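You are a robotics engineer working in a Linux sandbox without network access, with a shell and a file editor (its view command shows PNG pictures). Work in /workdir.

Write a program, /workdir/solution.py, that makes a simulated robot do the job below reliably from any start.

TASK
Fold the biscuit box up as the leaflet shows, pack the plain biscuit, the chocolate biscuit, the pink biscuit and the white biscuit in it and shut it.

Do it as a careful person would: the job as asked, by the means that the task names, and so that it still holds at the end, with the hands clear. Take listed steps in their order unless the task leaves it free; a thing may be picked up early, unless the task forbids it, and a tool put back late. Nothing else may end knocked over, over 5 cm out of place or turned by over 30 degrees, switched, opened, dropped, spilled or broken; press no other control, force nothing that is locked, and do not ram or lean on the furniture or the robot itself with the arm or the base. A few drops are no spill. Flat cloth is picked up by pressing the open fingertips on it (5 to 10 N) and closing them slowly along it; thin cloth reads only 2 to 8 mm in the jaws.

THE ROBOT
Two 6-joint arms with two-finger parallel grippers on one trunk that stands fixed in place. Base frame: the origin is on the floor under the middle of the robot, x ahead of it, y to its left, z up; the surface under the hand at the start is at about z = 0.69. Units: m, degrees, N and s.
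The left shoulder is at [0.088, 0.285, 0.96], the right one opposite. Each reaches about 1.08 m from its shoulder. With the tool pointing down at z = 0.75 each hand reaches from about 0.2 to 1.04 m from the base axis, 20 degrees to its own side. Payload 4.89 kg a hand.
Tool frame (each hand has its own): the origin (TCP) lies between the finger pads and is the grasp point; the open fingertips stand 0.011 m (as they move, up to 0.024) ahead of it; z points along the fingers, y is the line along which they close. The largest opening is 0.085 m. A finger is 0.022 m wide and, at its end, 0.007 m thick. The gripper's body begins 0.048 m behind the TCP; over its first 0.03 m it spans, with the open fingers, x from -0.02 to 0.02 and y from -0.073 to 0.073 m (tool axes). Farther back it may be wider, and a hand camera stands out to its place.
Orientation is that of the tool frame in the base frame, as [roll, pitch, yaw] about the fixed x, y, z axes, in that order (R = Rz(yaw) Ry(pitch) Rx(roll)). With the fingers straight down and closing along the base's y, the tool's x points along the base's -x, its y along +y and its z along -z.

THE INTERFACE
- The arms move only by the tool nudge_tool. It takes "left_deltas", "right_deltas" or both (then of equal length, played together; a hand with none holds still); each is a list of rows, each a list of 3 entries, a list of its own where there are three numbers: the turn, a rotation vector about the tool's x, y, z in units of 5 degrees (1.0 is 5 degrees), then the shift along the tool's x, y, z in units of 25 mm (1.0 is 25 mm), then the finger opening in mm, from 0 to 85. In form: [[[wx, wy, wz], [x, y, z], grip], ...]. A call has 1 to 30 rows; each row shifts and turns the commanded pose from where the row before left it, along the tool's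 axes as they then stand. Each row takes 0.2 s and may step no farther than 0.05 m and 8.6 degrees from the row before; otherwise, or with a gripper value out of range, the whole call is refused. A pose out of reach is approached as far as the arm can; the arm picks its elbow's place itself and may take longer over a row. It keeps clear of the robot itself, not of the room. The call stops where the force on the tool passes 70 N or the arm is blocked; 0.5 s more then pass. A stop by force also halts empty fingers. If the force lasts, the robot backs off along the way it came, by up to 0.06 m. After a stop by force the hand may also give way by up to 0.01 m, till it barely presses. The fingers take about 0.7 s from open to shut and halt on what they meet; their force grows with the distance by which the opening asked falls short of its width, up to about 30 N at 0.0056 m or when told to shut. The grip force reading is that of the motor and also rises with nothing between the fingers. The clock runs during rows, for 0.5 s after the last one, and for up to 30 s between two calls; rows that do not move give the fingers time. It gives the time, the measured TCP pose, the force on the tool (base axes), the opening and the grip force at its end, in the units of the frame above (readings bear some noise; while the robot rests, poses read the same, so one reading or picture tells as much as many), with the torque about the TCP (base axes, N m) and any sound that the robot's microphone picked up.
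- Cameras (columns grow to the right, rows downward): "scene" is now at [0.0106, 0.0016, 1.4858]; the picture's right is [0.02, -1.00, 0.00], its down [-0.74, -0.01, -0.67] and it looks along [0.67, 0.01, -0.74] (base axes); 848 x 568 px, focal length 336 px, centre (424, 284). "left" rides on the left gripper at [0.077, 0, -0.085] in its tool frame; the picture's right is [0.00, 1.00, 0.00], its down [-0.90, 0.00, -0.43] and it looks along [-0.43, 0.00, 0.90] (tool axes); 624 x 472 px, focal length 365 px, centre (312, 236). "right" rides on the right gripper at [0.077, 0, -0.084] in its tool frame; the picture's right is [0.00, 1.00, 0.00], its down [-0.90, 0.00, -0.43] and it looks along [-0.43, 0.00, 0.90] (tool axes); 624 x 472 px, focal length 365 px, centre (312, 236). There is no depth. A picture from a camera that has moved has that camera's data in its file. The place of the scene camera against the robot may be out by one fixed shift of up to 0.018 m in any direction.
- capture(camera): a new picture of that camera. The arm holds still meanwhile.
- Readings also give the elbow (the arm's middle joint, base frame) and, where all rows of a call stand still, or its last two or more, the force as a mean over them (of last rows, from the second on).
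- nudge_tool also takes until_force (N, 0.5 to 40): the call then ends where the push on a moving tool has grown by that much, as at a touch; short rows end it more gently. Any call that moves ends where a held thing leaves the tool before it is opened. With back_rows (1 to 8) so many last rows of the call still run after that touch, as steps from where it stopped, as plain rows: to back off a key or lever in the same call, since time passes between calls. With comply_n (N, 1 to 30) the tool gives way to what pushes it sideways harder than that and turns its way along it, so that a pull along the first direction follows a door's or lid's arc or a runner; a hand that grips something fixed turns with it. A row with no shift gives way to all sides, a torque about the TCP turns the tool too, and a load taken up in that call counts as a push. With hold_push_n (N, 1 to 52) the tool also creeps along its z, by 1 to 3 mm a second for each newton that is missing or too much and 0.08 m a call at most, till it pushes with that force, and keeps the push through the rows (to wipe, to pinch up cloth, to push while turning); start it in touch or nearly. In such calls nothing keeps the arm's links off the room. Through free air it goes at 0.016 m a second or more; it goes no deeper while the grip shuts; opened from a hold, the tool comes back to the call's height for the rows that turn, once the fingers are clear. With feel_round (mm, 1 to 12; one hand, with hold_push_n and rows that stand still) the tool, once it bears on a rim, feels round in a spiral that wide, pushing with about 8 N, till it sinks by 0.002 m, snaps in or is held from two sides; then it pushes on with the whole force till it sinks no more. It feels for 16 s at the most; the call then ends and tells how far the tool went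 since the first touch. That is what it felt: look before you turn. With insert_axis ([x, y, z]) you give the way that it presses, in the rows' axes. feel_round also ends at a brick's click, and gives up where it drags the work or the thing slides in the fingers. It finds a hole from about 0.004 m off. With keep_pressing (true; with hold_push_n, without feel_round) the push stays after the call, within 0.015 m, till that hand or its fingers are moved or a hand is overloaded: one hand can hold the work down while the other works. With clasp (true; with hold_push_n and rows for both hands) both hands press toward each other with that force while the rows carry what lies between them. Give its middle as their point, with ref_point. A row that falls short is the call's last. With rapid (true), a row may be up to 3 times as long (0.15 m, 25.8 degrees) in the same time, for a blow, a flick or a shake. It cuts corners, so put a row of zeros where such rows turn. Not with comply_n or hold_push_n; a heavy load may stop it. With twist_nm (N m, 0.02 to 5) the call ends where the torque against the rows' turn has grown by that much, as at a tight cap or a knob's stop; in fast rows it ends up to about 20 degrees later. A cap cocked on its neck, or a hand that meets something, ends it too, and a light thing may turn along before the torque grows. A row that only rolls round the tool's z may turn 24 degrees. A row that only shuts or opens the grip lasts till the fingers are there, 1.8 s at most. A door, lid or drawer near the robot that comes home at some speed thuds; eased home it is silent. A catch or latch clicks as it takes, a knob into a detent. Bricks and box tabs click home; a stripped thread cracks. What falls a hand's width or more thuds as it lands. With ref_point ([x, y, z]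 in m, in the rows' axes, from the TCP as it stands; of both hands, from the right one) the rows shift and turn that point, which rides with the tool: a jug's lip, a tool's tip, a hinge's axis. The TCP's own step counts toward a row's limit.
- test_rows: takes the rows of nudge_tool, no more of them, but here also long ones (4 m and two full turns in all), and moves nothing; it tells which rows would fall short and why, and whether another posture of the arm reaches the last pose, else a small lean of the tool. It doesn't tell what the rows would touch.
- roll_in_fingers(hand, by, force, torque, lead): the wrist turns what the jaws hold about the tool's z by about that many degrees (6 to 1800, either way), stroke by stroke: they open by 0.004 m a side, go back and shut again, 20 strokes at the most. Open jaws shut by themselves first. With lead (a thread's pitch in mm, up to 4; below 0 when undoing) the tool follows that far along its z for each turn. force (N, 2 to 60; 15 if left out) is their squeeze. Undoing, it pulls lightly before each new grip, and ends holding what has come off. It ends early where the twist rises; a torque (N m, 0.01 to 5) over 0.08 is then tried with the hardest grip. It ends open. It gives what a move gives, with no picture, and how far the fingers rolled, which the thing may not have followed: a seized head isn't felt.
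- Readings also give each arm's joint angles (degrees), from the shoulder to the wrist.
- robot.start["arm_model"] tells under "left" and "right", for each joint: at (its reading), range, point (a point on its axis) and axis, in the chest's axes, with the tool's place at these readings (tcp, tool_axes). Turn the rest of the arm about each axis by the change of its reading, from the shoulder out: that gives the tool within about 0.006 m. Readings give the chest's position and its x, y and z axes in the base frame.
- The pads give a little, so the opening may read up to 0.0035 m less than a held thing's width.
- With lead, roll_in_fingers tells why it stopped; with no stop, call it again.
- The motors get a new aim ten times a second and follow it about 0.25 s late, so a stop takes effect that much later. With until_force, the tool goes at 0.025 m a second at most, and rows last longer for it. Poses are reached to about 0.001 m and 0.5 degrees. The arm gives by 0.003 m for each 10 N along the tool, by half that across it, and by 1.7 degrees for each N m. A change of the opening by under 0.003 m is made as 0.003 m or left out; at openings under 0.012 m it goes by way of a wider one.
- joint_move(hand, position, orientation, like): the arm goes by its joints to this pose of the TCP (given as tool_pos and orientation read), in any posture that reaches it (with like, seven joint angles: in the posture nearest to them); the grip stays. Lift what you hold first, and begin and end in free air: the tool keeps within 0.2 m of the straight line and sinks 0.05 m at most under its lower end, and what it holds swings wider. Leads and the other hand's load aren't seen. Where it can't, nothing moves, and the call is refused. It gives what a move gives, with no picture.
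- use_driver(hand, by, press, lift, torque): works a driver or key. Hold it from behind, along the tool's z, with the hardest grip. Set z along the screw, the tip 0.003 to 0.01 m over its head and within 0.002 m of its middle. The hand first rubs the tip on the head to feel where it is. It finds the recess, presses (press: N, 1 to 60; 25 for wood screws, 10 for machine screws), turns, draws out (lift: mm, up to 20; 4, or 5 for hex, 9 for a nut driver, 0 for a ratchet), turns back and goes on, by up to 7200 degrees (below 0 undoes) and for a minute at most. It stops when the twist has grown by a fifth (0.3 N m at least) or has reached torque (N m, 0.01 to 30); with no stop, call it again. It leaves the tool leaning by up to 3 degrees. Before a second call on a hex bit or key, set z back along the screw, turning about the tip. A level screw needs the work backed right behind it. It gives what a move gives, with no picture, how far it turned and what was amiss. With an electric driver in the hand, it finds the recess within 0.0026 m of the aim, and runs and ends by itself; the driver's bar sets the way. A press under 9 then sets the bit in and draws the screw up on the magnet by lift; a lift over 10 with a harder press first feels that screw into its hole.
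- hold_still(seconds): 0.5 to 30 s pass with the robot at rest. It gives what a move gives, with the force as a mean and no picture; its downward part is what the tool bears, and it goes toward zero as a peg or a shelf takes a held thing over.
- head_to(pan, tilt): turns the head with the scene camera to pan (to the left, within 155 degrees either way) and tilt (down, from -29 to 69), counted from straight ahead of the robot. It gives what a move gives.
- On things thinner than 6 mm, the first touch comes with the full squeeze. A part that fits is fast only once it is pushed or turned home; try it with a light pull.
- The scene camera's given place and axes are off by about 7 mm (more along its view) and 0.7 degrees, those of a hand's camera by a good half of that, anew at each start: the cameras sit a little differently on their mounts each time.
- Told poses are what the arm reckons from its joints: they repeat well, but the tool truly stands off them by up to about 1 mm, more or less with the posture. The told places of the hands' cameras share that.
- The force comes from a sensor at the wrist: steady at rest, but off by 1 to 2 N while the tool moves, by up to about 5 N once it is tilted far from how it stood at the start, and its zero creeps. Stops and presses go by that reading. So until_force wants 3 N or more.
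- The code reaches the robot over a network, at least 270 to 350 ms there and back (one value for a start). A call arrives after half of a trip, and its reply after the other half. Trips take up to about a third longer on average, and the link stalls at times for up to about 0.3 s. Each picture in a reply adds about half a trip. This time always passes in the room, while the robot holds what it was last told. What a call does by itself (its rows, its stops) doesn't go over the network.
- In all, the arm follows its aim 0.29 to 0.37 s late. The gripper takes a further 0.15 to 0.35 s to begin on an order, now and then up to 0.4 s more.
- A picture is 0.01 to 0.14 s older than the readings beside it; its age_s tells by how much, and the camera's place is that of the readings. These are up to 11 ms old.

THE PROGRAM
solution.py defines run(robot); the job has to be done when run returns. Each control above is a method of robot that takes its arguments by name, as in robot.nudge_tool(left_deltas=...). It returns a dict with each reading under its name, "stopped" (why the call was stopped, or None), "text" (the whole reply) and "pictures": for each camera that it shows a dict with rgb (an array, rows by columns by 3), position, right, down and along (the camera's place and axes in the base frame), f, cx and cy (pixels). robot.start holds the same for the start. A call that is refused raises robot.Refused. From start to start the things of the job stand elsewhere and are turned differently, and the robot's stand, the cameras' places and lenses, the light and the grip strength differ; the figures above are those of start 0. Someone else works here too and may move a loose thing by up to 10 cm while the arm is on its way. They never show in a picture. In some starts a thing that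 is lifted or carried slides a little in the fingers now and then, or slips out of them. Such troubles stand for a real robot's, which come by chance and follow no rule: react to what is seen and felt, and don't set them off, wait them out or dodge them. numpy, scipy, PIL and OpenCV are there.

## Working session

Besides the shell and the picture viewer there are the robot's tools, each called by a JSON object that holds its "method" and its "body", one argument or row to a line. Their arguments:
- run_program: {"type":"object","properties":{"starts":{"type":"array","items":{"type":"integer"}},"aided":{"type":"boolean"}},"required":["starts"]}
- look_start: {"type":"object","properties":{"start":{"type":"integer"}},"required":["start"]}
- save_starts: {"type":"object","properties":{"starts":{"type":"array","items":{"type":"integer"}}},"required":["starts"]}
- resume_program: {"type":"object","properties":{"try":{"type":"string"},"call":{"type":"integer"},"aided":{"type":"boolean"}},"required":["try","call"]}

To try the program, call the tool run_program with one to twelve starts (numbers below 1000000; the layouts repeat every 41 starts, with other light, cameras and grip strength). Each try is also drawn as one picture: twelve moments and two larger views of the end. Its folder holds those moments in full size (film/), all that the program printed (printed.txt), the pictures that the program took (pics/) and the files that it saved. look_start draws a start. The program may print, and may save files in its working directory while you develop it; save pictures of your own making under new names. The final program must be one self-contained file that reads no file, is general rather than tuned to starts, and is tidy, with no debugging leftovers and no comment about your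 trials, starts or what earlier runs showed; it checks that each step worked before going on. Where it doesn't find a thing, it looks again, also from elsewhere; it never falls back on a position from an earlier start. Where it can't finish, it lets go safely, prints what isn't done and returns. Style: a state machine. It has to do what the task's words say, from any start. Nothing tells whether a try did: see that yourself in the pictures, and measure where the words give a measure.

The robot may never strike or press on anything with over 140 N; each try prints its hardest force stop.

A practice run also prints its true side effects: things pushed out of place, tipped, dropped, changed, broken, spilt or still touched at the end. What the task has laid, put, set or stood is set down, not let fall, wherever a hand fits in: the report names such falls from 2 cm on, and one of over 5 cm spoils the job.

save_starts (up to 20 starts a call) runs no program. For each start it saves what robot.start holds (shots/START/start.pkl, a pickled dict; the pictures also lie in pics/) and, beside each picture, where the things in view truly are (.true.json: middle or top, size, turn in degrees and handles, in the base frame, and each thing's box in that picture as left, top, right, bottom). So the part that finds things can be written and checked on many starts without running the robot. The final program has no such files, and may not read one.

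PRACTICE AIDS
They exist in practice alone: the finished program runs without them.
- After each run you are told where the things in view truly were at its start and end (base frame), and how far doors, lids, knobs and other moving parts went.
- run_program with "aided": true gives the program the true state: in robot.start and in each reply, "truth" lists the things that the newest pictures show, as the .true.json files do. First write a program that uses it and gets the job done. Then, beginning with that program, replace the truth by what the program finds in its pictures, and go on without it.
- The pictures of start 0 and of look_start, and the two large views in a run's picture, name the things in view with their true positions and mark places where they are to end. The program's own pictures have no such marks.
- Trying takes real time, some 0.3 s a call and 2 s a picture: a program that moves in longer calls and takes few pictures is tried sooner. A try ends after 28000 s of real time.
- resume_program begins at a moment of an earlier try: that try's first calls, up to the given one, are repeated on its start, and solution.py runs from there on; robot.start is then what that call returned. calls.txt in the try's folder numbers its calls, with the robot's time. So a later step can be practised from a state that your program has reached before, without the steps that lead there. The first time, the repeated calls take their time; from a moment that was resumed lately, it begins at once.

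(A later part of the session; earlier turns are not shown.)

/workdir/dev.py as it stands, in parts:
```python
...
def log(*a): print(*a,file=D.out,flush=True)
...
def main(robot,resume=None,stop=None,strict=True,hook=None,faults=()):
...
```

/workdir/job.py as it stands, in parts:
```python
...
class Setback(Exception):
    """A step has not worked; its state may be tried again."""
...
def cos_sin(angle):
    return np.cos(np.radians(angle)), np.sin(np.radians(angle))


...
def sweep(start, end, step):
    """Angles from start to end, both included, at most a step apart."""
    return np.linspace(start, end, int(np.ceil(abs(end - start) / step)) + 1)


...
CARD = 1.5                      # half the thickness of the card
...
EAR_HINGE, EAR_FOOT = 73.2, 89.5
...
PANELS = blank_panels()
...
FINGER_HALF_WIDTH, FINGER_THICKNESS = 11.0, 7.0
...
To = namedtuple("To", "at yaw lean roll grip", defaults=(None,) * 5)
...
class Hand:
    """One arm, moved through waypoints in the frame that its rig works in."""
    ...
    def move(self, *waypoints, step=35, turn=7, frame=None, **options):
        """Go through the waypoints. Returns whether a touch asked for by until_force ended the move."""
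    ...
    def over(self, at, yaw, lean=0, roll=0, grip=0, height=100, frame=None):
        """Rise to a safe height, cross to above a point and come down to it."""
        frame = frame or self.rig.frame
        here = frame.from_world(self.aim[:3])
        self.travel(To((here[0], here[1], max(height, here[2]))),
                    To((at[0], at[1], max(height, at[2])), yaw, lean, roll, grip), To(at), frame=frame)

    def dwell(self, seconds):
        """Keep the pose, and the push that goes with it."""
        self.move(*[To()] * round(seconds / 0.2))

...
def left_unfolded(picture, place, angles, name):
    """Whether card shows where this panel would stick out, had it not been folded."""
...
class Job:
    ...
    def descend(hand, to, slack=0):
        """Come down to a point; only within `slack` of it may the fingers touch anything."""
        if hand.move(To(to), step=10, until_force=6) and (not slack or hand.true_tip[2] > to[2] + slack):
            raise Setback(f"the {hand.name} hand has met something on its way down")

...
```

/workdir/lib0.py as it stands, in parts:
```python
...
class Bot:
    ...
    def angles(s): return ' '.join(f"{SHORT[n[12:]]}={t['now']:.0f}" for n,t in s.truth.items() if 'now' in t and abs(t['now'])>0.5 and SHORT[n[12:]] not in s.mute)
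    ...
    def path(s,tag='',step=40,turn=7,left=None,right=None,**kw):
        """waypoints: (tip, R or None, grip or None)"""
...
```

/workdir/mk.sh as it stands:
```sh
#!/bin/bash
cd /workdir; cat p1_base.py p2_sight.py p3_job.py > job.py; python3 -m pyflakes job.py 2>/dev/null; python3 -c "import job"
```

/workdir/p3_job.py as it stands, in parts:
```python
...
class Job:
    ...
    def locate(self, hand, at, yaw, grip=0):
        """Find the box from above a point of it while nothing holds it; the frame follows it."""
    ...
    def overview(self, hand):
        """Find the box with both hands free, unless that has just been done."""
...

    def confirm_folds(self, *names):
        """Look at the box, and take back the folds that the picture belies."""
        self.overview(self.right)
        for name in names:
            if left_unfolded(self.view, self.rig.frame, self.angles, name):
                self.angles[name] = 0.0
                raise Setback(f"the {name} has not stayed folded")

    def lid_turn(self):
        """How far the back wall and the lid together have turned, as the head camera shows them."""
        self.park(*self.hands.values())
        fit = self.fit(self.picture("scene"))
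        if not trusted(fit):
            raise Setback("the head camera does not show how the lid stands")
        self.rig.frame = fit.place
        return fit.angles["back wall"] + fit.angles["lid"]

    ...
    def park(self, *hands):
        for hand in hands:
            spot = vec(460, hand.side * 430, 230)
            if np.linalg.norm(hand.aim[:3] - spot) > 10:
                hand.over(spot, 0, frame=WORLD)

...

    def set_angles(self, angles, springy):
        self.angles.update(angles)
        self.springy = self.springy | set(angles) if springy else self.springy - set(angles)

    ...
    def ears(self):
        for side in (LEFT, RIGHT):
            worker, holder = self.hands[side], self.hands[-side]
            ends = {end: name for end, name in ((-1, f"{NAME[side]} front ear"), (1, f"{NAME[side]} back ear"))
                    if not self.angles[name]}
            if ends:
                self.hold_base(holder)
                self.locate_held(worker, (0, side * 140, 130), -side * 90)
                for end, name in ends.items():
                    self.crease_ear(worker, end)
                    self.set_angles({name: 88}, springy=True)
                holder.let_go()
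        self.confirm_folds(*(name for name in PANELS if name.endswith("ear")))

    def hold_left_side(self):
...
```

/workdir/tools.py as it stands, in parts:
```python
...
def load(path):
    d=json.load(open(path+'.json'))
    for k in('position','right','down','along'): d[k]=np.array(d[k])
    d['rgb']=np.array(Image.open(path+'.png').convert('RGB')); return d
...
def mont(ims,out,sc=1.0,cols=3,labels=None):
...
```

View /workdir/runs/056_start179/film.png

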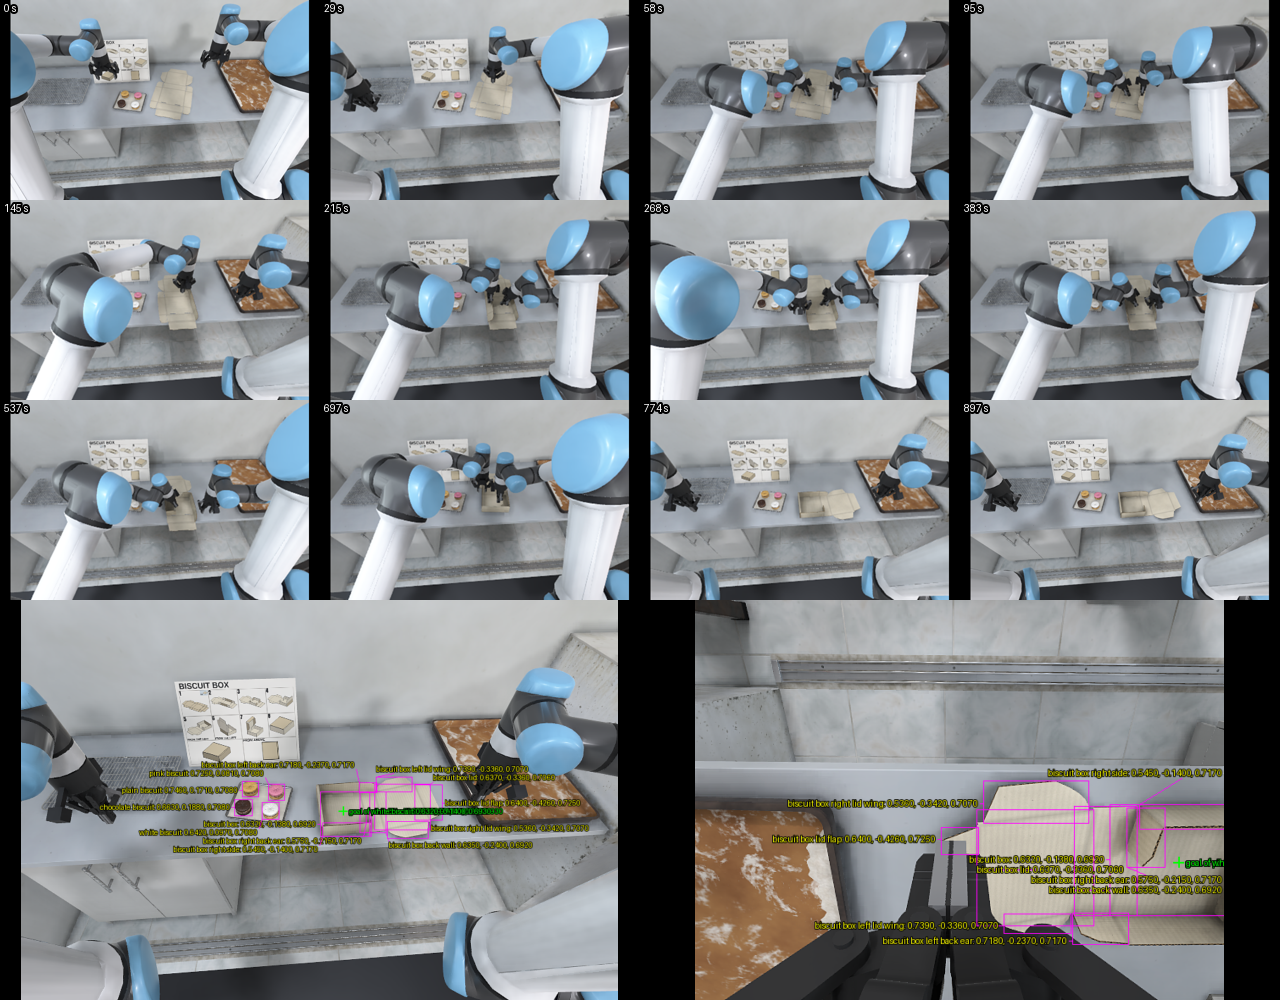

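```bash
cd /workdir; python3 - <<'E'
from tools import *
n=['131_left','156_right','166_right','189_right','192_right','200_left','214_right','218_right','242_right']
mont([load('runs/056_start179/pics/'+k)['rgb'] for k in n],'w/a.png',0.8,3,n)
E
```

```text
(no output)
```

View /workdir/w/a.png

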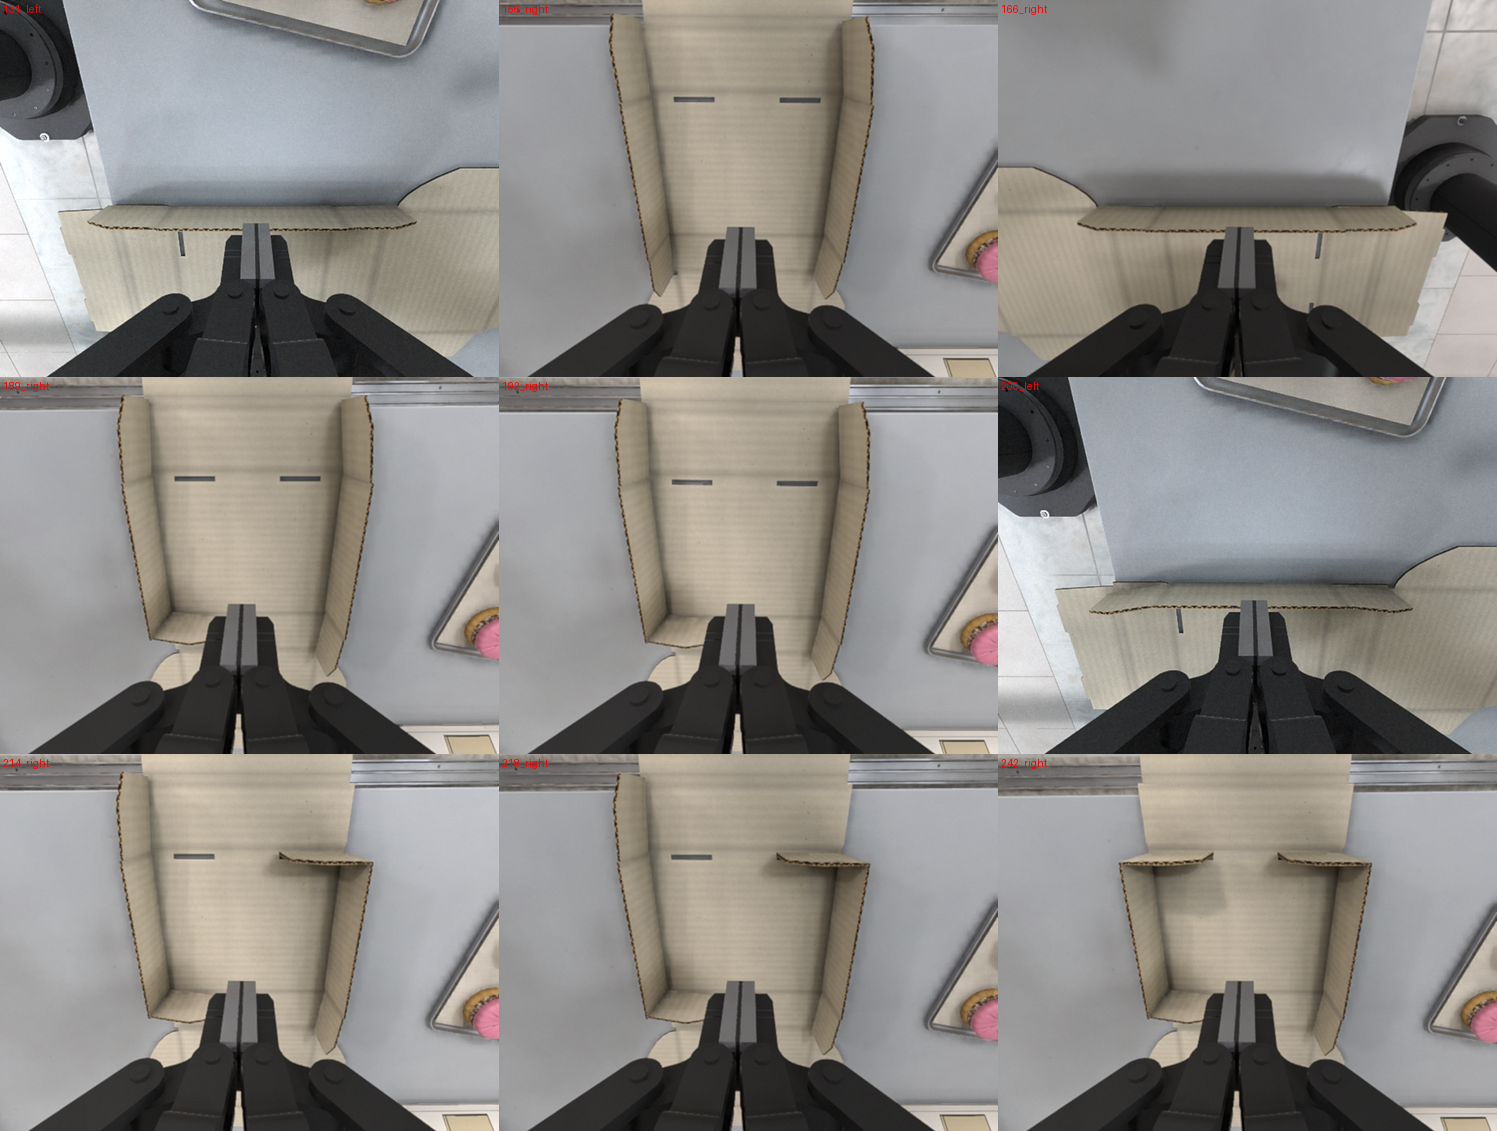

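```bash
cd /workdir; cat > w/exp_ear.py <<'E'
import numpy as np, job as J, dev
from job import *
def make(variant):
    def crease_ear(self, hand, end):
        opening, height = 40, 30
        def beside(along, inward, z=height):
            return end * (EAR_HINGE + along), hand.side * (EAR_FOOT - inward), z
        def contact(angle):
            c, s = cos_sin(angle)
            return 36 * c + CARD * s + FINGER_HALF_WIDTH, 36 * s - CARD * c
        hand.over(beside(40, -50, 75), 0, 10 if end > 0 and hand is self.left else 0, grip=opening, height=75)
        self.descend(hand, beside(40, -50))
        for along, inward in map(contact, sweep(0, 90, 10)):
            hand.move(To(beside(along, inward - 7 - opening / 2)), step=8)
        (along, inward), astride = contact(147), opening / 2 - 4
        hand.move(To(beside(5, astride)), To(beside(along, astride)),
                  To(beside(along, inward / 2 - 1), grip=inward + 2), step=8)
        hand.dwell(10)
        hand.move(To(beside(along, astride), grip=opening), To(beside(25, astride)), To(beside(25, astride, 75)), step=8)
    return crease_ear
E
cat > solution.py <<'E'
import sys; sys.path.insert(0,'/workdir'); sys.path.insert(0,'/workdir/w')
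import dev, exp_ear
dev.J.Job.crease_ear=exp_ear.make(0)
def run(robot): dev.main(robot,stop='FRONT_WALL',strict=True)
E
```

```text
(no output)
```

{"method": "run_program", "body": {
  "starts": [179,149],
  "aided": true
}}

```text
start 179: the program ran to its end; ended at 473 s after 187 calls; force stops 0; side effects: none; picture: runs/057_start179/film.png
truly, at the start (base frame, m): biscuit box middle [0.719, -0.159, 0.691], turned -107.0 degrees; plain biscuit middle [0.746, 0.171, 0.708], turned 78.0 degrees; biscuit box inside top [0.721, -0.159, 0.693], turned -107.0 degrees; chocolate biscuit middle [0.663, 0.188, 0.708], turned 128.0 degrees; pink biscuit middle [0.725, 0.081, 0.708], turned 178.0 degrees; white biscuit middle [0.642, 0.097, 0.708], turned -132.0 degrees; biscuit tray middle [0.694, 0.135, 0.694], turned 168.0 degrees; biscuit box right side middle [0.687, -0.266, 0.691], turned to -0.0 degrees (shut 90.0, open 0.0); biscuit box right back ear middle [0.784, -0.295, 0.691], turned to 0.0 degrees (shut 90.0, open 0.0); biscuit box right front ear middle [0.589, -0.236, 0.691], turned to -0.0 degrees (shut 90.0, open 0.0); biscuit box left front ear middle [0.654, -0.022, 0.691], turned to -0.0 degrees (shut 90.0, open 0.0); box leaflet middle [0.989, 0.205, 0.823], turned -89.0 degrees; biscuit box right lid wing middle [0.884, -0.314, 0.691], turned to 0.0 degrees (shut 90.0, open 0.0); biscuit box back wall middle [0.817, -0.188, 0.691], turned to -0.0 degrees (shut 90.0, open 0.0); biscuit box front wall middle [0.621, -0.129, 0.691], turned to -0.0 degrees (shut 90.0, open 0.0); biscuit box left side middle [0.752, -0.051, 0.691], turned to -0.0 degrees (shut 90.0, open 0.0)
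truly, at the end (base frame, m): biscuit box middle [0.631, -0.189, 0.692], turned -91.0 degrees; plain biscuit middle [0.746, 0.171, 0.708], turned 78.0 degrees; biscuit box inside top [0.633, -0.189, 0.693], turned -91.0 degrees; chocolate biscuit middle [0.663, 0.188, 0.708], turned 128.0 degrees; pink biscuit middle [0.725, 0.081, 0.708], turned 178.0 degrees; white biscuit middle [0.642, 0.097, 0.708], turned -132.0 degrees; biscuit box right front ear middle [0.557, -0.249, 0.721], turned to 89.9 degrees (shut 90.0, open 0.0); biscuit box left front ear middle [0.558, -0.127, 0.721], turned to 88.6 degrees (shut 90.0, open 0.0); biscuit box right side middle [0.63, -0.279, 0.717], turned to 82.6 degrees (shut 90.0, open 0.0); biscuit box left side middle [0.632, -0.099, 0.717], turned to 82.0 degrees (shut 90.0, open 0.0); biscuit box front wall middle [0.529, -0.188, 0.692], turned to 0.0 degrees (shut 90.0, open 0.0); biscuit box right back ear middle [0.705, -0.251, 0.72], turned to 87.6 degrees (shut 90.0, open 0.0); biscuit box left back ear middle [0.706, -0.128, 0.721], turned to 88.3 degrees (shut 90.0, open 0.0); biscuit box wall top middle [0.5, -0.187, 0.692], turned to 0.5 degrees (shut 90.0, open 0.0); biscuit box inner wall middle [0.472, -0.187, 0.692], turned to -0.0 degrees (shut 90.0, open 0.0); biscuit box back wall middle [0.733, -0.19, 0.692], turned to -0.0 degrees (shut 90.0, open 0.0)
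truly, parts that move: biscuit box right side turns from 90 (shut) to 0 (open) degrees: -0 at the start, -0 to 138.3 on the way, 82.6 at the end; biscuit box right back ear turns from 90 (shut) to 0 (open) degrees: 0 at the start, -7.7 to 146.8 on the way, 87.6 at the end; biscuit box right front ear turns from 90 (shut) to 0 (open) degrees: -0 at the start, -7.7 to 150.5 on the way, 89.9 at the end; biscuit box left front ear turns from 90 (shut) to 0 (open) degrees: -0 at the start, -5.8 to 148.5 on the way, 88.6 at the end; biscuit box right lid wing turns from 90 (shut) to 0 (open) degrees: 0 at the start, 0 to 0 on the way, 0 at the end; biscuit box back wall turns from 90 (shut) to 0 (open) degrees: -0 at the start, -0.4 to -0 on the way, -0 at the end; biscuit box front wall turns from 90 (shut) to 0 (open) degrees: -0 at the start, -0 to 0.1 on the way, 0 at the end; biscuit box left side turns from 90 (shut) to 0 (open) degrees: -0 at the start, -0 to 137.4 on the way, 82 at the end

start 149: the program ran to its end; ended at 460 s after 181 calls; force stops 0; side effects: none; picture: runs/057_start149/film.png
truly, at the start (base frame, m): biscuit box middle [0.685, -0.219, 0.691], turned -107.0 degrees; plain biscuit middle [0.725, 0.0, 0.708], turned 8.0 degrees; biscuit box inside top [0.687, -0.22, 0.693], turned -107.0 degrees; chocolate biscuit middle [0.711, 0.084, 0.708], turned 58.0 degrees; pink biscuit middle [0.632, -0.011, 0.708], turned 108.0 degrees; white biscuit middle [0.619, 0.073, 0.708], turned 158.0 degrees; biscuit box right side middle [0.652, -0.326, 0.691], turned to 0.0 degrees (shut 90.0, open 0.0); biscuit box right back ear middle [0.749, -0.357, 0.691], turned to 0.0 degrees (shut 90.0, open 0.0); biscuit box back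 wall middle [0.783, -0.25, 0.691], turned to -0.0 degrees (shut 90.0, open 0.0); biscuit box right front ear middle [0.554, -0.295, 0.691], turned to -0.0 degrees (shut 90.0, open 0.0); biscuit box front wall middle [0.588, -0.189, 0.691], turned to -0.0 degrees (shut 90.0, open 0.0); biscuit box wall top middle [0.56, -0.18, 0.691], turned to -0.0 degrees (shut 90.0, open 0.0); biscuit box right lid wing middle [0.848, -0.377, 0.691], turned to 0.0 degrees (shut 90.0, open 0.0); biscuit box lid middle [0.875, -0.279, 0.691], turned to 0.0 degrees (shut 90.0, open 0.0); biscuit box left side middle [0.719, -0.112, 0.691], turned to -0.0 degrees (shut 90.0, open 0.0); biscuit box left back ear middle [0.816, -0.143, 0.691], turned to 0.0 degrees (shut 90.0, open 0.0)
truly, at the end (base frame, m): biscuit box middle [0.616, -0.267, 0.692], turned -90.0 degrees; plain biscuit middle [0.724, 0.001, 0.708], turned 7.0 degrees; biscuit box inside top [0.618, -0.267, 0.693], turned -90.0 degrees; chocolate biscuit middle [0.711, 0.085, 0.708], turned 57.0 degrees; pink biscuit middle [0.632, -0.01, 0.708], turned 107.0 degrees; white biscuit middle [0.619, 0.074, 0.708], turned 157.0 degrees; biscuit box right front ear middle [0.542, -0.328, 0.721], turned to 88.7 degrees (shut 90.0, open 0.0); biscuit box left front ear middle [0.542, -0.206, 0.721], turned to 87.6 degrees (shut 90.0, open 0.0); biscuit box right side middle [0.616, -0.357, 0.717], turned to 82.0 degrees (shut 90.0, open 0.0); biscuit box left side middle [0.616, -0.177, 0.717], turned to 82.1 degrees (shut 90.0, open 0.0); biscuit box front wall middle [0.514, -0.267, 0.692], turned to 0.0 degrees (shut 90.0, open 0.0); biscuit box right back ear middle [0.691, -0.329, 0.721], turned to 86.6 degrees (shut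 90.0, open 0.0); biscuit box left back ear middle [0.689, -0.205, 0.721], turned to 90.4 degrees (shut 90.0, open 0.0); biscuit box wall top middle [0.485, -0.267, 0.692], turned to -0.0 degrees (shut 90.0, open 0.0); biscuit box inner wall middle [0.457, -0.267, 0.692], turned to -0.0 degrees (shut 90.0, open 0.0); biscuit box back wall middle [0.719, -0.267, 0.692], turned to -0.0 degrees (shut 90.0, open 0.0)
truly, parts that move: biscuit box right side turns from 90 (shut) to 0 (open) degrees: 0 at the start, 0 to 137.3 on the way, 82 at the end; biscuit box right back ear turns from 90 (shut) to 0 (open) degrees: 0 at the start, -5.6 to 145.4 on the way, 86.6 at the end; biscuit box back wall turns from 90 (shut) to 0 (open) degrees: -0 at the start, -0.2 to -0 on the way, -0 at the end; biscuit box right front ear turns from 90 (shut) to 0 (open) degrees: -0 at the start, -5.6 to 148.5 on the way, 88.7 at the end; biscuit box front wall turns from 90 (shut) to 0 (open) degrees: -0 at the start, -0 to 0.1 on the way, 0 at the end; biscuit box wall top turns from 90 (shut) to 0 (open) degrees: -0 at the start, -0 to -0 on the way, -0 at the end; biscuit box right lid wing turns from 90 (shut) to 0 (open) degrees: 0 at the start, 0 to 0 on the way, 0 at the end; biscuit box lid turns from 90 (shut) to 0 (open) degrees: 0 at the start, 0 to 0.1 on the way, 0 at the end
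```

```bash
cd /workdir; for s in 179 149; do grep -E "==|#[0-9]+ ears:.*w(3|4)[0-9]" runs/057_start$s/log.txt | cut -c1-110 | sed 's/ears:[0-9]* //; s/ g0.[0-9]//' | head -75; done
```

```text
== SURVEY after call 0 t=0 
== RIGHT_SIDE after call 9 t=23 
== ALIGN after call 43 t=114 RS=82 RF=-1 RB=-1
== LEFT_SIDE after call 60 t=155 RS=82 RF=-1 RB=-1
== EARS after call 94 t=247 RS=82 RF=-1 RB=-1 LS=82 LB=-1 LF=-1
#102 L(-112.7,139.2,73.7) F(0.0,-0.4,0.0) w40.0  
#103 L(-112.7,138.9,30.3) F(-0.1,-0.4,-0.7) w40.0  
#104 L(-119.9,118.1,30.4) F(0.3,0.6,-0.6) w40.0 LF=8 LS=88 
#105 L(-119.7,111.4,30.2) F(0.4,1.3,0.2) w39.6 LF=13 LS=92 
#106 L(-118.0,105.5,30.2) F(-1.2,1.0,-0.6) w39.6 LF=22 
#107 L(-115.9,100.1,29.7) F(-1.1,3.0,0.2) w39.6 LF=29 
#108 L(-115.3,96.2,30.0) F(-10.3,8.0,2.2) w39.6  
#109 L(-110.5,91.0,30.8) F(-5.4,4.2,0.5) w41.3 LF=38 
#110 L(-104.8,86.4,31.6) F(-6.0,4.6,4.0) w40.8 LF=51 
#111 L(-97.9,83.3,30.5) F(-3.3,2.7,1.3) w40.4 LF=66 
#112 L(-91.6,81.0,30.0) F(-1.2,0.6,-0.6) w40.0 LF=81 
#113 L(-85.5,80.0,30.3) F(-1.8,0.7,-0.5) w40.0 LF=93 
#117 L(-97.3,73.6,73.9) F(-0.1,0.2,-0.7) w40.4 LF=89 LS=82 
#118 L(113.0,139.0,74.3) F(-0.3,-0.5,-0.5) w40.0  
#119 L(112.7,139.0,29.3) F(-0.3,-0.6,0.2) w40.0  
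#120 L(119.7,117.1,29.2) F(-1.0,1.0,-0.5) w40.0 LB=8 LS=89 
#121 L(120.3,111.6,29.1) F(-0.8,0.9,0.1) w40.0 LB=13 LS=92 
#122 L(118.2,104.8,29.1) F(0.8,1.1,-1.0) w40.0 LB=23 
#123 L(116.3,98.8,29.1) F(0.1,1.5,-0.2) w40.0 LB=32 
#124 L(112.9,94.0,29.5) F(0.7,0.5,-1.0) w40.0 LB=41 
#125 L(109.1,89.7,29.4) F(-0.0,0.9,-0.2) w40.0 LB=49 
#126 L(104.0,85.7,29.1) F(1.1,-0.1,0.4) w40.0 LB=59 
#127 L(98.2,82.5,29.6) F(1.0,0.3,-0.8) w40.0 LB=70 
#128 L(92.3,80.4,29.2) F(0.5,1.0,0.2) w40.0 LB=81 
#129 L(87.0,79.7,29.1) F(1.0,-0.3,-0.1) w40.0 LB=92 
#133 L(99.0,72.8,72.6) F(-0.3,-0.7,-0.6) w40.4 LB=88 LS=82 
#149 R(-112.4,-140.0,73.5) F(0.5,0.0,0.2) w40.0  
#150 R(-112.6,-140.6,29.6) F(0.3,0.5,0.6) w40.0  
#151 R(-119.1,-119.0,29.8) F(0.1,-0.8,-0.5) w40.0 RF=8 RS=88 
#152 R(-119.3,-112.5,29.3) F(0.3,-1.0,0.1) w39.6 RF=12 RS=93 
#153 R(-117.4,-106.7,29.7) F(0.0,-1.1,-0.7) w39.6 RF=21 
#154 R(-114.7,-100.2,29.2) F(-0.2,-1.0,-0.3) w39.6 RF=31 
#155 R(-114.1,-96.7,29.5) F(-6.7,-7.8,2.9) w39.1  
#156 R(-111.5,-92.5,29.6) F(-8.4,-4.6,3.1) w40.8 RF=36 
#157 R(-102.8,-87.3,30.6) F(-2.6,-3.9,2.5) w40.0 RF=55 
#158 R(-96.8,-83.7,29.6) F(-0.6,-0.5,0.2) w39.6 RF=70 
#159 R(-91.2,-81.9,29.4) F(-1.2,-0.4,-0.1) w40.0 RF=81 
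#160 R(-85.0,-81.5,29.6) F(-1.4,-0.3,0.6) w40.0 RF=93 
#164 R(-96.8,-73.5,73.3) F(0.1,-0.2,-0.3) w40.0 RF=90 RS=82 
#165 R(114.6,-140.5,75.9) F(-0.0,0.3,0.1) w40.0  
#166 R(112.5,-139.1,74.7) F(-0.0,0.4,0.1) w40.0  
#167 R(113.0,-139.5,29.6) F(0.1,0.2,0.8) w40.0  
#168 R(119.9,-117.8,30.0) F(-0.2,-0.4,0.3) w39.6 RB=8 RS=88 
#169 R(119.4,-111.7,29.4) F(-0.2,-1.0,-0.5) w39.6 RB=13 RS=92 
#170 R(118.5,-105.4,29.9) F(0.3,-1.7,-0.2) w39.6 RB=21 
#171 R(116.1,-99.6,29.7) F(0.3,-1.1,0.5) w39.6 RB=30 
#172 R(112.9,-94.5,30.0) F(1.0,-1.3,0.3) w39.6 RB=39 
#173 R(108.0,-89.9,29.9) F(1.4,-0.6,0.3) w39.6 RB=48 
#174 R(103.0,-86.1,29.9) F(1.4,-0.5,-0.9) w39.6 RB=57 
#175 R(97.4,-82.8,29.8) F(0.8,-1.1,0.4) w39.6 RB=68 
#176 R(91.7,-81.1,30.2) F(1.0,0.2,0.3) w39.6 RB=78 
#177 R(85.0,-80.5,29.6) F(1.2,-0.5,0.4) w40.0 RB=90 
#181 R(97.6,-72.9,73.2) F(-0.1,-0.0,0.2) w40.0 RB=88 RS=83 
== FRONT_WALL after call 187 t=472 RS=83 RF=90 RB=88 LS=82 LB=88 LF=89
== END 187 t=472 RS=83 RF=90 RB=88 LS=82 LB=88 LF=89
== SURVEY after call 0 t=0 
== RIGHT_SIDE after call 9 t=23 
== ALIGN after call 42 t=111 RS=82 RB=-1 RF=-1
== LEFT_SIDE after call 59 t=152 RS=82 RB=-1 RF=-1
== EARS after call 91 t=239 RS=82 RB=-1 RF=-1 LS=82 LF=-1 LB=-1
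#99 L(-113.1,138.6,73.6) F(-0.2,0.6,-0.6) w39.9  
#100 L(-112.9,139.1,30.0) F(0.3,0.4,-0.2) w39.9  
#101 L(-120.3,117.6,29.8) F(0.2,1.3,-1.0) w39.9 LF=9 LS=89 
#102 L(-119.6,111.9,30.3) F(-0.3,1.3,-1.4) w39.9 LF=14 LS=92 
#103 L(-118.5,105.9,29.8) F(-0.7,1.5,-0.8) w39.9 LF=22 
#104 L(-115.7,99.7,29.8) F(-0.9,1.0,-0.8) w39.9 LF=31 
#105 L(-113.3,95.2,30.2) F(-2.0,3.9,0.2) w39.6 LF=37 
#106 L(-108.1,89.4,30.5) F(-2.1,3.2,-0.4) w39.9 LF=48 
#107 L(-103.5,85.8,29.6) F(-1.8,1.4,-0.4) w39.9 LF=58 
#108 L(-98.6,82.9,30.0) F(-0.9,1.2,0.2) w39.9 LF=67 
#109 L(-91.8,80.7,30.5) F(-1.6,-0.2,0.1) w39.9 LF=80 
#110 L(-85.6,80.3,29.6) F(-1.8,1.3,-1.0) w39.9 LF=90 
#114 L(-97.4,73.3,73.3) F(-0.3,0.7,-1.2) w40.5 LF=88 LS=82 
#115 L(113.7,139.5,74.4) F(0.2,-0.0,-1.2) w40.5  
#116 L(113.4,140.0,29.6) F(0.2,-0.1,-0.5) w39.9  
#117 L(119.7,118.2,29.0) F(-0.8,1.0,-1.2) w39.9 LB=8 LS=89 
#118 L(120.3,111.4,29.5) F(-0.2,1.9,-0.6) w39.9 LB=14 LS=92 
#119 L(118.6,105.8,29.1) F(0.1,1.9,-0.1) w39.9 LB=23 
#120 L(116.5,99.9,29.2) F(0.3,1.9,-1.4) w39.9 LB=32 
#121 L(112.6,93.7,29.7) F(0.6,1.0,-0.6) w39.9 LB=43 
#122 L(108.6,89.9,29.5) F(1.0,1.8,-0.3) w39.9 LB=52 
#123 L(103.9,86.2,29.2) F(1.6,1.8,-0.3) w39.9 LB=61 
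#124 L(98.2,83.2,29.0) F(1.2,0.8,-0.9) w39.9 LB=73 
#125 L(92.2,81.1,29.0) F(1.8,0.5,0.1) w40.5 LB=85 
#126 L(85.8,80.5,29.2) F(1.3,-0.1,-1.2) w39.9 LB=99 
#130 L(98.3,72.4,72.1) F(-0.1,0.4,-0.9) w39.6 LB=90 LS=82 
#144 R(-113.0,-139.1,73.8) F(-0.2,0.1,0.1) w39.6  
#145 R(-112.3,-139.3,30.9) F(-0.5,0.7,-0.3) w39.6  
#146 R(-119.6,-118.0,30.6) F(-0.1,-0.9,-0.6) w39.6 RF=8 RS=89 
#147 R(-119.5,-111.9,30.6) F(-0.6,-0.7,-1.1) w39.6 RF=14 RS=91 
#148 R(-117.7,-106.2,30.1) F(-1.5,-1.3,-0.7) w39.6 RF=21 
#149 R(-115.5,-100.1,30.3) F(-0.9,-1.2,-1.1) w39.6 RF=30 
#150 R(-113.7,-95.6,30.6) F(-3.8,-4.0,1.1) w39.3 RF=35 RS=93 
#151 R(-108.4,-90.6,30.9) F(-3.4,-3.2,1.5) w39.6 RF=46 
#152 R(-102.8,-86.6,30.2) F(-2.0,-1.8,-0.4) w39.3 RF=59 
#153 R(-97.6,-83.3,30.7) F(-1.3,-1.0,-0.1) w39.6 RF=70 
#154 R(-91.5,-81.0,30.9) F(-1.2,-0.4,-0.1) w39.6 RF=81 RS=91 
#155 R(-85.2,-80.1,30.4) F(-1.9,-0.2,0.6) w39.6 RF=93 
#159 R(-97.4,-73.4,73.9) F(-0.2,0.2,-1.1) w39.9 RF=89 RS=82 
#160 R(113.7,-139.1,76.0) F(-0.8,0.3,-0.3) w39.9  
#161 R(114.0,-138.8,31.4) F(-0.6,0.3,0.4) w39.9  
#162 R(120.8,-117.5,31.1) F(-1.0,-0.3,-0.8) w39.6 RB=8 RS=87 
#163 R(120.4,-111.2,30.8) F(-0.3,-1.1,-0.8) w39.6 RB=13 RS=91 
#164 R(119.1,-105.3,31.5) F(0.1,-1.0,-0.6) w39.6 RB=21 
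#165 R(116.8,-99.0,31.1) F(1.0,-0.8,-0.4) w39.6 RB=29 
#166 R(113.4,-93.8,31.0) F(0.2,-1.0,-0.1) w39.6 RB=37 
#167 R(109.0,-89.3,31.6) F(0.2,-0.1,-0.1) w39.6 RB=47 
#168 R(104.3,-85.1,31.3) F(0.4,-0.8,-0.3) w39.6 RB=56 
#169 R(99.1,-82.9,31.5) F(1.0,-0.1,-0.4) w39.9 RB=65 
#170 R(92.6,-80.4,30.9) F(0.9,-0.3,-0.8) w39.9 RB=76 
#171 R(86.3,-79.7,31.4) F(1.2,-0.4,-0.2) w39.6 RB=87 RS=89 
#175 R(98.9,-72.8,74.7) F(-0.3,0.7,-0.3) w39.9 RB=87 RS=82 
== FRONT_WALL after call 181 t=459 RS=82 RB=87 RF=89 LS=82 LF=88 LB=90
== END 181 t=459 RS=82 RB=87 RF=89 LS=82 LF=88 LB=90
```

```bash
cd /workdir; python3 - <<'E'
s=open('p3_job.py').read()
a=s.index('    def crease_ear'); b=s.index('    def set_angles')
s=s[:a]+'''    def crease_ear(self, hand, end):
        """Sweep an ear in with the fingertips, and pinch it against its side so that it takes a set."""
        opening, height = 40, 30

        def beside(along, inward, z=height):
            return end * (EAR_HINGE + along), hand.side * (EAR_FOOT - inward), z

        def contact(angle):
            c, s = cos_sin(angle)
            return 36 * c + CARD * s + FINGER_HALF_WIDTH, 36 * s - CARD * c

        def sweeping(angle):
            """The push begins low down: higher up it would tip the side in and jam the ear's foot."""
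            (along, inward), risen = contact(angle), np.clip(angle / 40 - 1.25, 0, 1)
            return To(beside(along, inward - FINGER_THICKNESS, 12 + (height - 12) * risen),
                      roll=-hand.side * 30 * (1 - risen))

        hand.over(beside(45, -35, 75), 0, 10 if end > 0 and hand is self.left else 0, -hand.side * 30, height=75)
        self.descend(hand, beside(45, -35, 12))
        hand.move(*map(sweeping, sweep(0, 90, 10)), step=6, turn=4)
        hand.move(To(hand.tip + (0, hand.side * opening / 2, 0), grip=opening), To(), To(), step=4)
        (along, inward), astride = contact(147), opening / 2 - 4
        hand.move(To(beside(5, astride)), To(beside(along, astride)),
                  To(beside(along, inward / 2 - 1), grip=inward + 2), step=8)
        hand.dwell(10)
        hand.move(To(beside(along, astride), grip=opening), To(beside(25, astride)), To(beside(25, astride, 75)),
                  step=8)

'''+s[b:]
a=s.index('    def confirm_folds'); b=s.index('    def lid_turn')
s=s[:a]+'''    def confirm_folds(self, *names, above=None):
        """Look at the box, from above a point of it if one is given, and take back the folds that it belies."""
        if above:
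            self.park(self.left)
            self.view = self.locate(self.right, above, 0)
        else:
            self.overview(self.right)
        unfolded = [name for name in names if left_unfolded(self.view, self.rig.frame, self.angles, name)]
        if unfolded:
            self.angles.update(dict.fromkeys(unfolded, 0.0))
            raise Setback(f"the {' and the '.join(unfolded)} did not stay folded")

'''+s[b:]
s=s.replace('''        self.confirm_folds(*(name for name in PANELS if name.endswith("ear")))
''','''        self.confirm_folds("left back ear", "right back ear", above=(110, 0, 170))
        self.confirm_folds("left front ear", "right front ear")
''')
open('p3_job.py','w').write(s)
E
./mk.sh
cat > w/exp_ear.py <<'E'
import numpy as np, job as J, dev
move0=J.Hand.move
def move(self,*w,**k):
    if k.get('step')==6 and k.get('turn')==4:
        for x in w: move0(self,x,**k)
        return False
    return move0(self,*w,**k)
def stepwise(): J.Hand.move=move
ce0=J.Job.crease_ear; skipped=set()
def skip(which):
    def ce(self,hand,end):
        if (hand.side,end) in which and (hand.side,end) not in skipped: skipped.add((hand.side,end)); dev.log('   SKIP',hand.side,end); return
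        ce0(self,hand,end)
    J.Job.crease_ear=ce
E
cat > solution.py <<'E'
import sys; sys.path.insert(0,'/workdir'); sys.path.insert(0,'/workdir/w')
import dev, exp_ear
exp_ear.stepwise(); exp_ear.skip({(1,1),(-1,1)})
def run(robot): dev.main(robot,resume=('057_start179','EARS'),stop='FRONT_WALL',strict=False)
E
```

```text
(no output)
```

{"method": "resume_program", "body": {
  "try": "057_start179",
  "call": 94,
  "aided": true
}}

```text
start 179: the program ran to its end; ended at 578 s after 126 calls; force stops 0; side effects: none; picture: runs/058_start179/film.png
truly, at the start (base frame, m): biscuit box middle [0.719, -0.159, 0.691], turned -107.0 degrees; plain biscuit middle [0.746, 0.171, 0.708], turned 78.0 degrees; biscuit box inside top [0.721, -0.159, 0.693], turned -107.0 degrees; chocolate biscuit middle [0.663, 0.188, 0.708], turned 128.0 degrees; pink biscuit middle [0.725, 0.081, 0.708], turned 178.0 degrees; white biscuit middle [0.642, 0.097, 0.708], turned -132.0 degrees; biscuit tray middle [0.694, 0.135, 0.694], turned 168.0 degrees; biscuit box right side middle [0.687, -0.266, 0.691], turned to -0.0 degrees (shut 90.0, open 0.0); biscuit box right back ear middle [0.784, -0.295, 0.691], turned to 0.0 degrees (shut 90.0, open 0.0); biscuit box right front ear middle [0.589, -0.236, 0.691], turned to -0.0 degrees (shut 90.0, open 0.0); biscuit box left front ear middle [0.654, -0.022, 0.691], turned to -0.0 degrees (shut 90.0, open 0.0); box leaflet middle [0.989, 0.205, 0.823], turned -89.0 degrees; biscuit box right lid wing middle [0.884, -0.314, 0.691], turned to 0.0 degrees (shut 90.0, open 0.0); biscuit box back wall middle [0.817, -0.188, 0.691], turned to -0.0 degrees (shut 90.0, open 0.0); biscuit box front wall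 middle [0.621, -0.129, 0.691], turned to -0.0 degrees (shut 90.0, open 0.0); biscuit box left side middle [0.752, -0.051, 0.691], turned to -0.0 degrees (shut 90.0, open 0.0)
truly, at the end (base frame, m): biscuit box middle [0.62, -0.188, 0.692], turned -98.0 degrees; plain biscuit middle [0.746, 0.171, 0.708], turned 78.0 degrees; biscuit box inside top [0.621, -0.188, 0.693], turned -98.0 degrees; chocolate biscuit middle [0.663, 0.188, 0.708], turned 128.0 degrees; pink biscuit middle [0.725, 0.081, 0.708], turned 178.0 degrees; white biscuit middle [0.642, 0.097, 0.708], turned -132.0 degrees; biscuit box left front ear middle [0.562, -0.108, 0.727], turned to 100.2 degrees (shut 90.0, open 0.0); biscuit box right front ear middle [0.544, -0.239, 0.72], turned to 101.0 degrees (shut 90.0, open 0.0); biscuit box right side middle [0.607, -0.277, 0.717], turned to 82.6 degrees (shut 90.0, open 0.0); biscuit box left side middle [0.633, -0.092, 0.715], turned to 66.1 degrees (shut 90.0, open 0.0); biscuit box front wall middle [0.518, -0.173, 0.692], turned to 0.0 degrees (shut 90.0, open 0.0); biscuit box left back ear middle [0.698, -0.127, 0.726], turned to 98.1 degrees (shut 90.0, open 0.0); biscuit box wall top middle [0.49, -0.169, 0.692], turned to -0.0 degrees (shut 90.0, open 0.0); biscuit box right back ear middle [0.697, -0.264, 0.72], turned to 61.1 degrees (shut 90.0, open 0.0); biscuit box inner wall middle [0.462, -0.165, 0.692], turned to -0.0 degrees (shut 90.0, open 0.0); biscuit box back wall middle [0.721, -0.202, 0.692], turned to 0.0 degrees (shut 90.0, open 0.0)
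truly, parts that move: biscuit box right side turns from 90 (shut) to 0 (open) degrees: -0 at the start, -0 to 138.3 on the way, 82.6 at the end; biscuit box right back ear turns from 90 (shut) to 0 (open) degrees: 0 at the start, -7.7 to 104.1 on the way, 61.1 at the end; biscuit box right front ear turns from 90 (shut) to 0 (open) degrees: -0 at the start, -7.7 to 169.1 on the way, 101 at the end; biscuit box left front ear turns from 90 (shut) to 0 (open) degrees: -0 at the start, -5.8 to 168.7 on the way, 100.2 at the end; biscuit box right lid wing turns from 90 (shut) to 0 (open) degrees: 0 at the start, 0 to 0 on the way, 0 at the end; biscuit box back wall turns from 90 (shut) to 0 (open) degrees: -0 at the start, -0.4 to -0 on the way, 0 at the end; biscuit box front wall turns from 90 (shut) to 0 (open) degrees: -0 at the start, -0 to 0.1 on the way, 0 at the end; biscuit box left side turns from 90 (shut) to 0 (open) degrees: -0 at the start, -0 to 137.4 on the way, 66.1 at the end
Setback while folding the ears in: the left back ear and the right back ear did not stay folded
```

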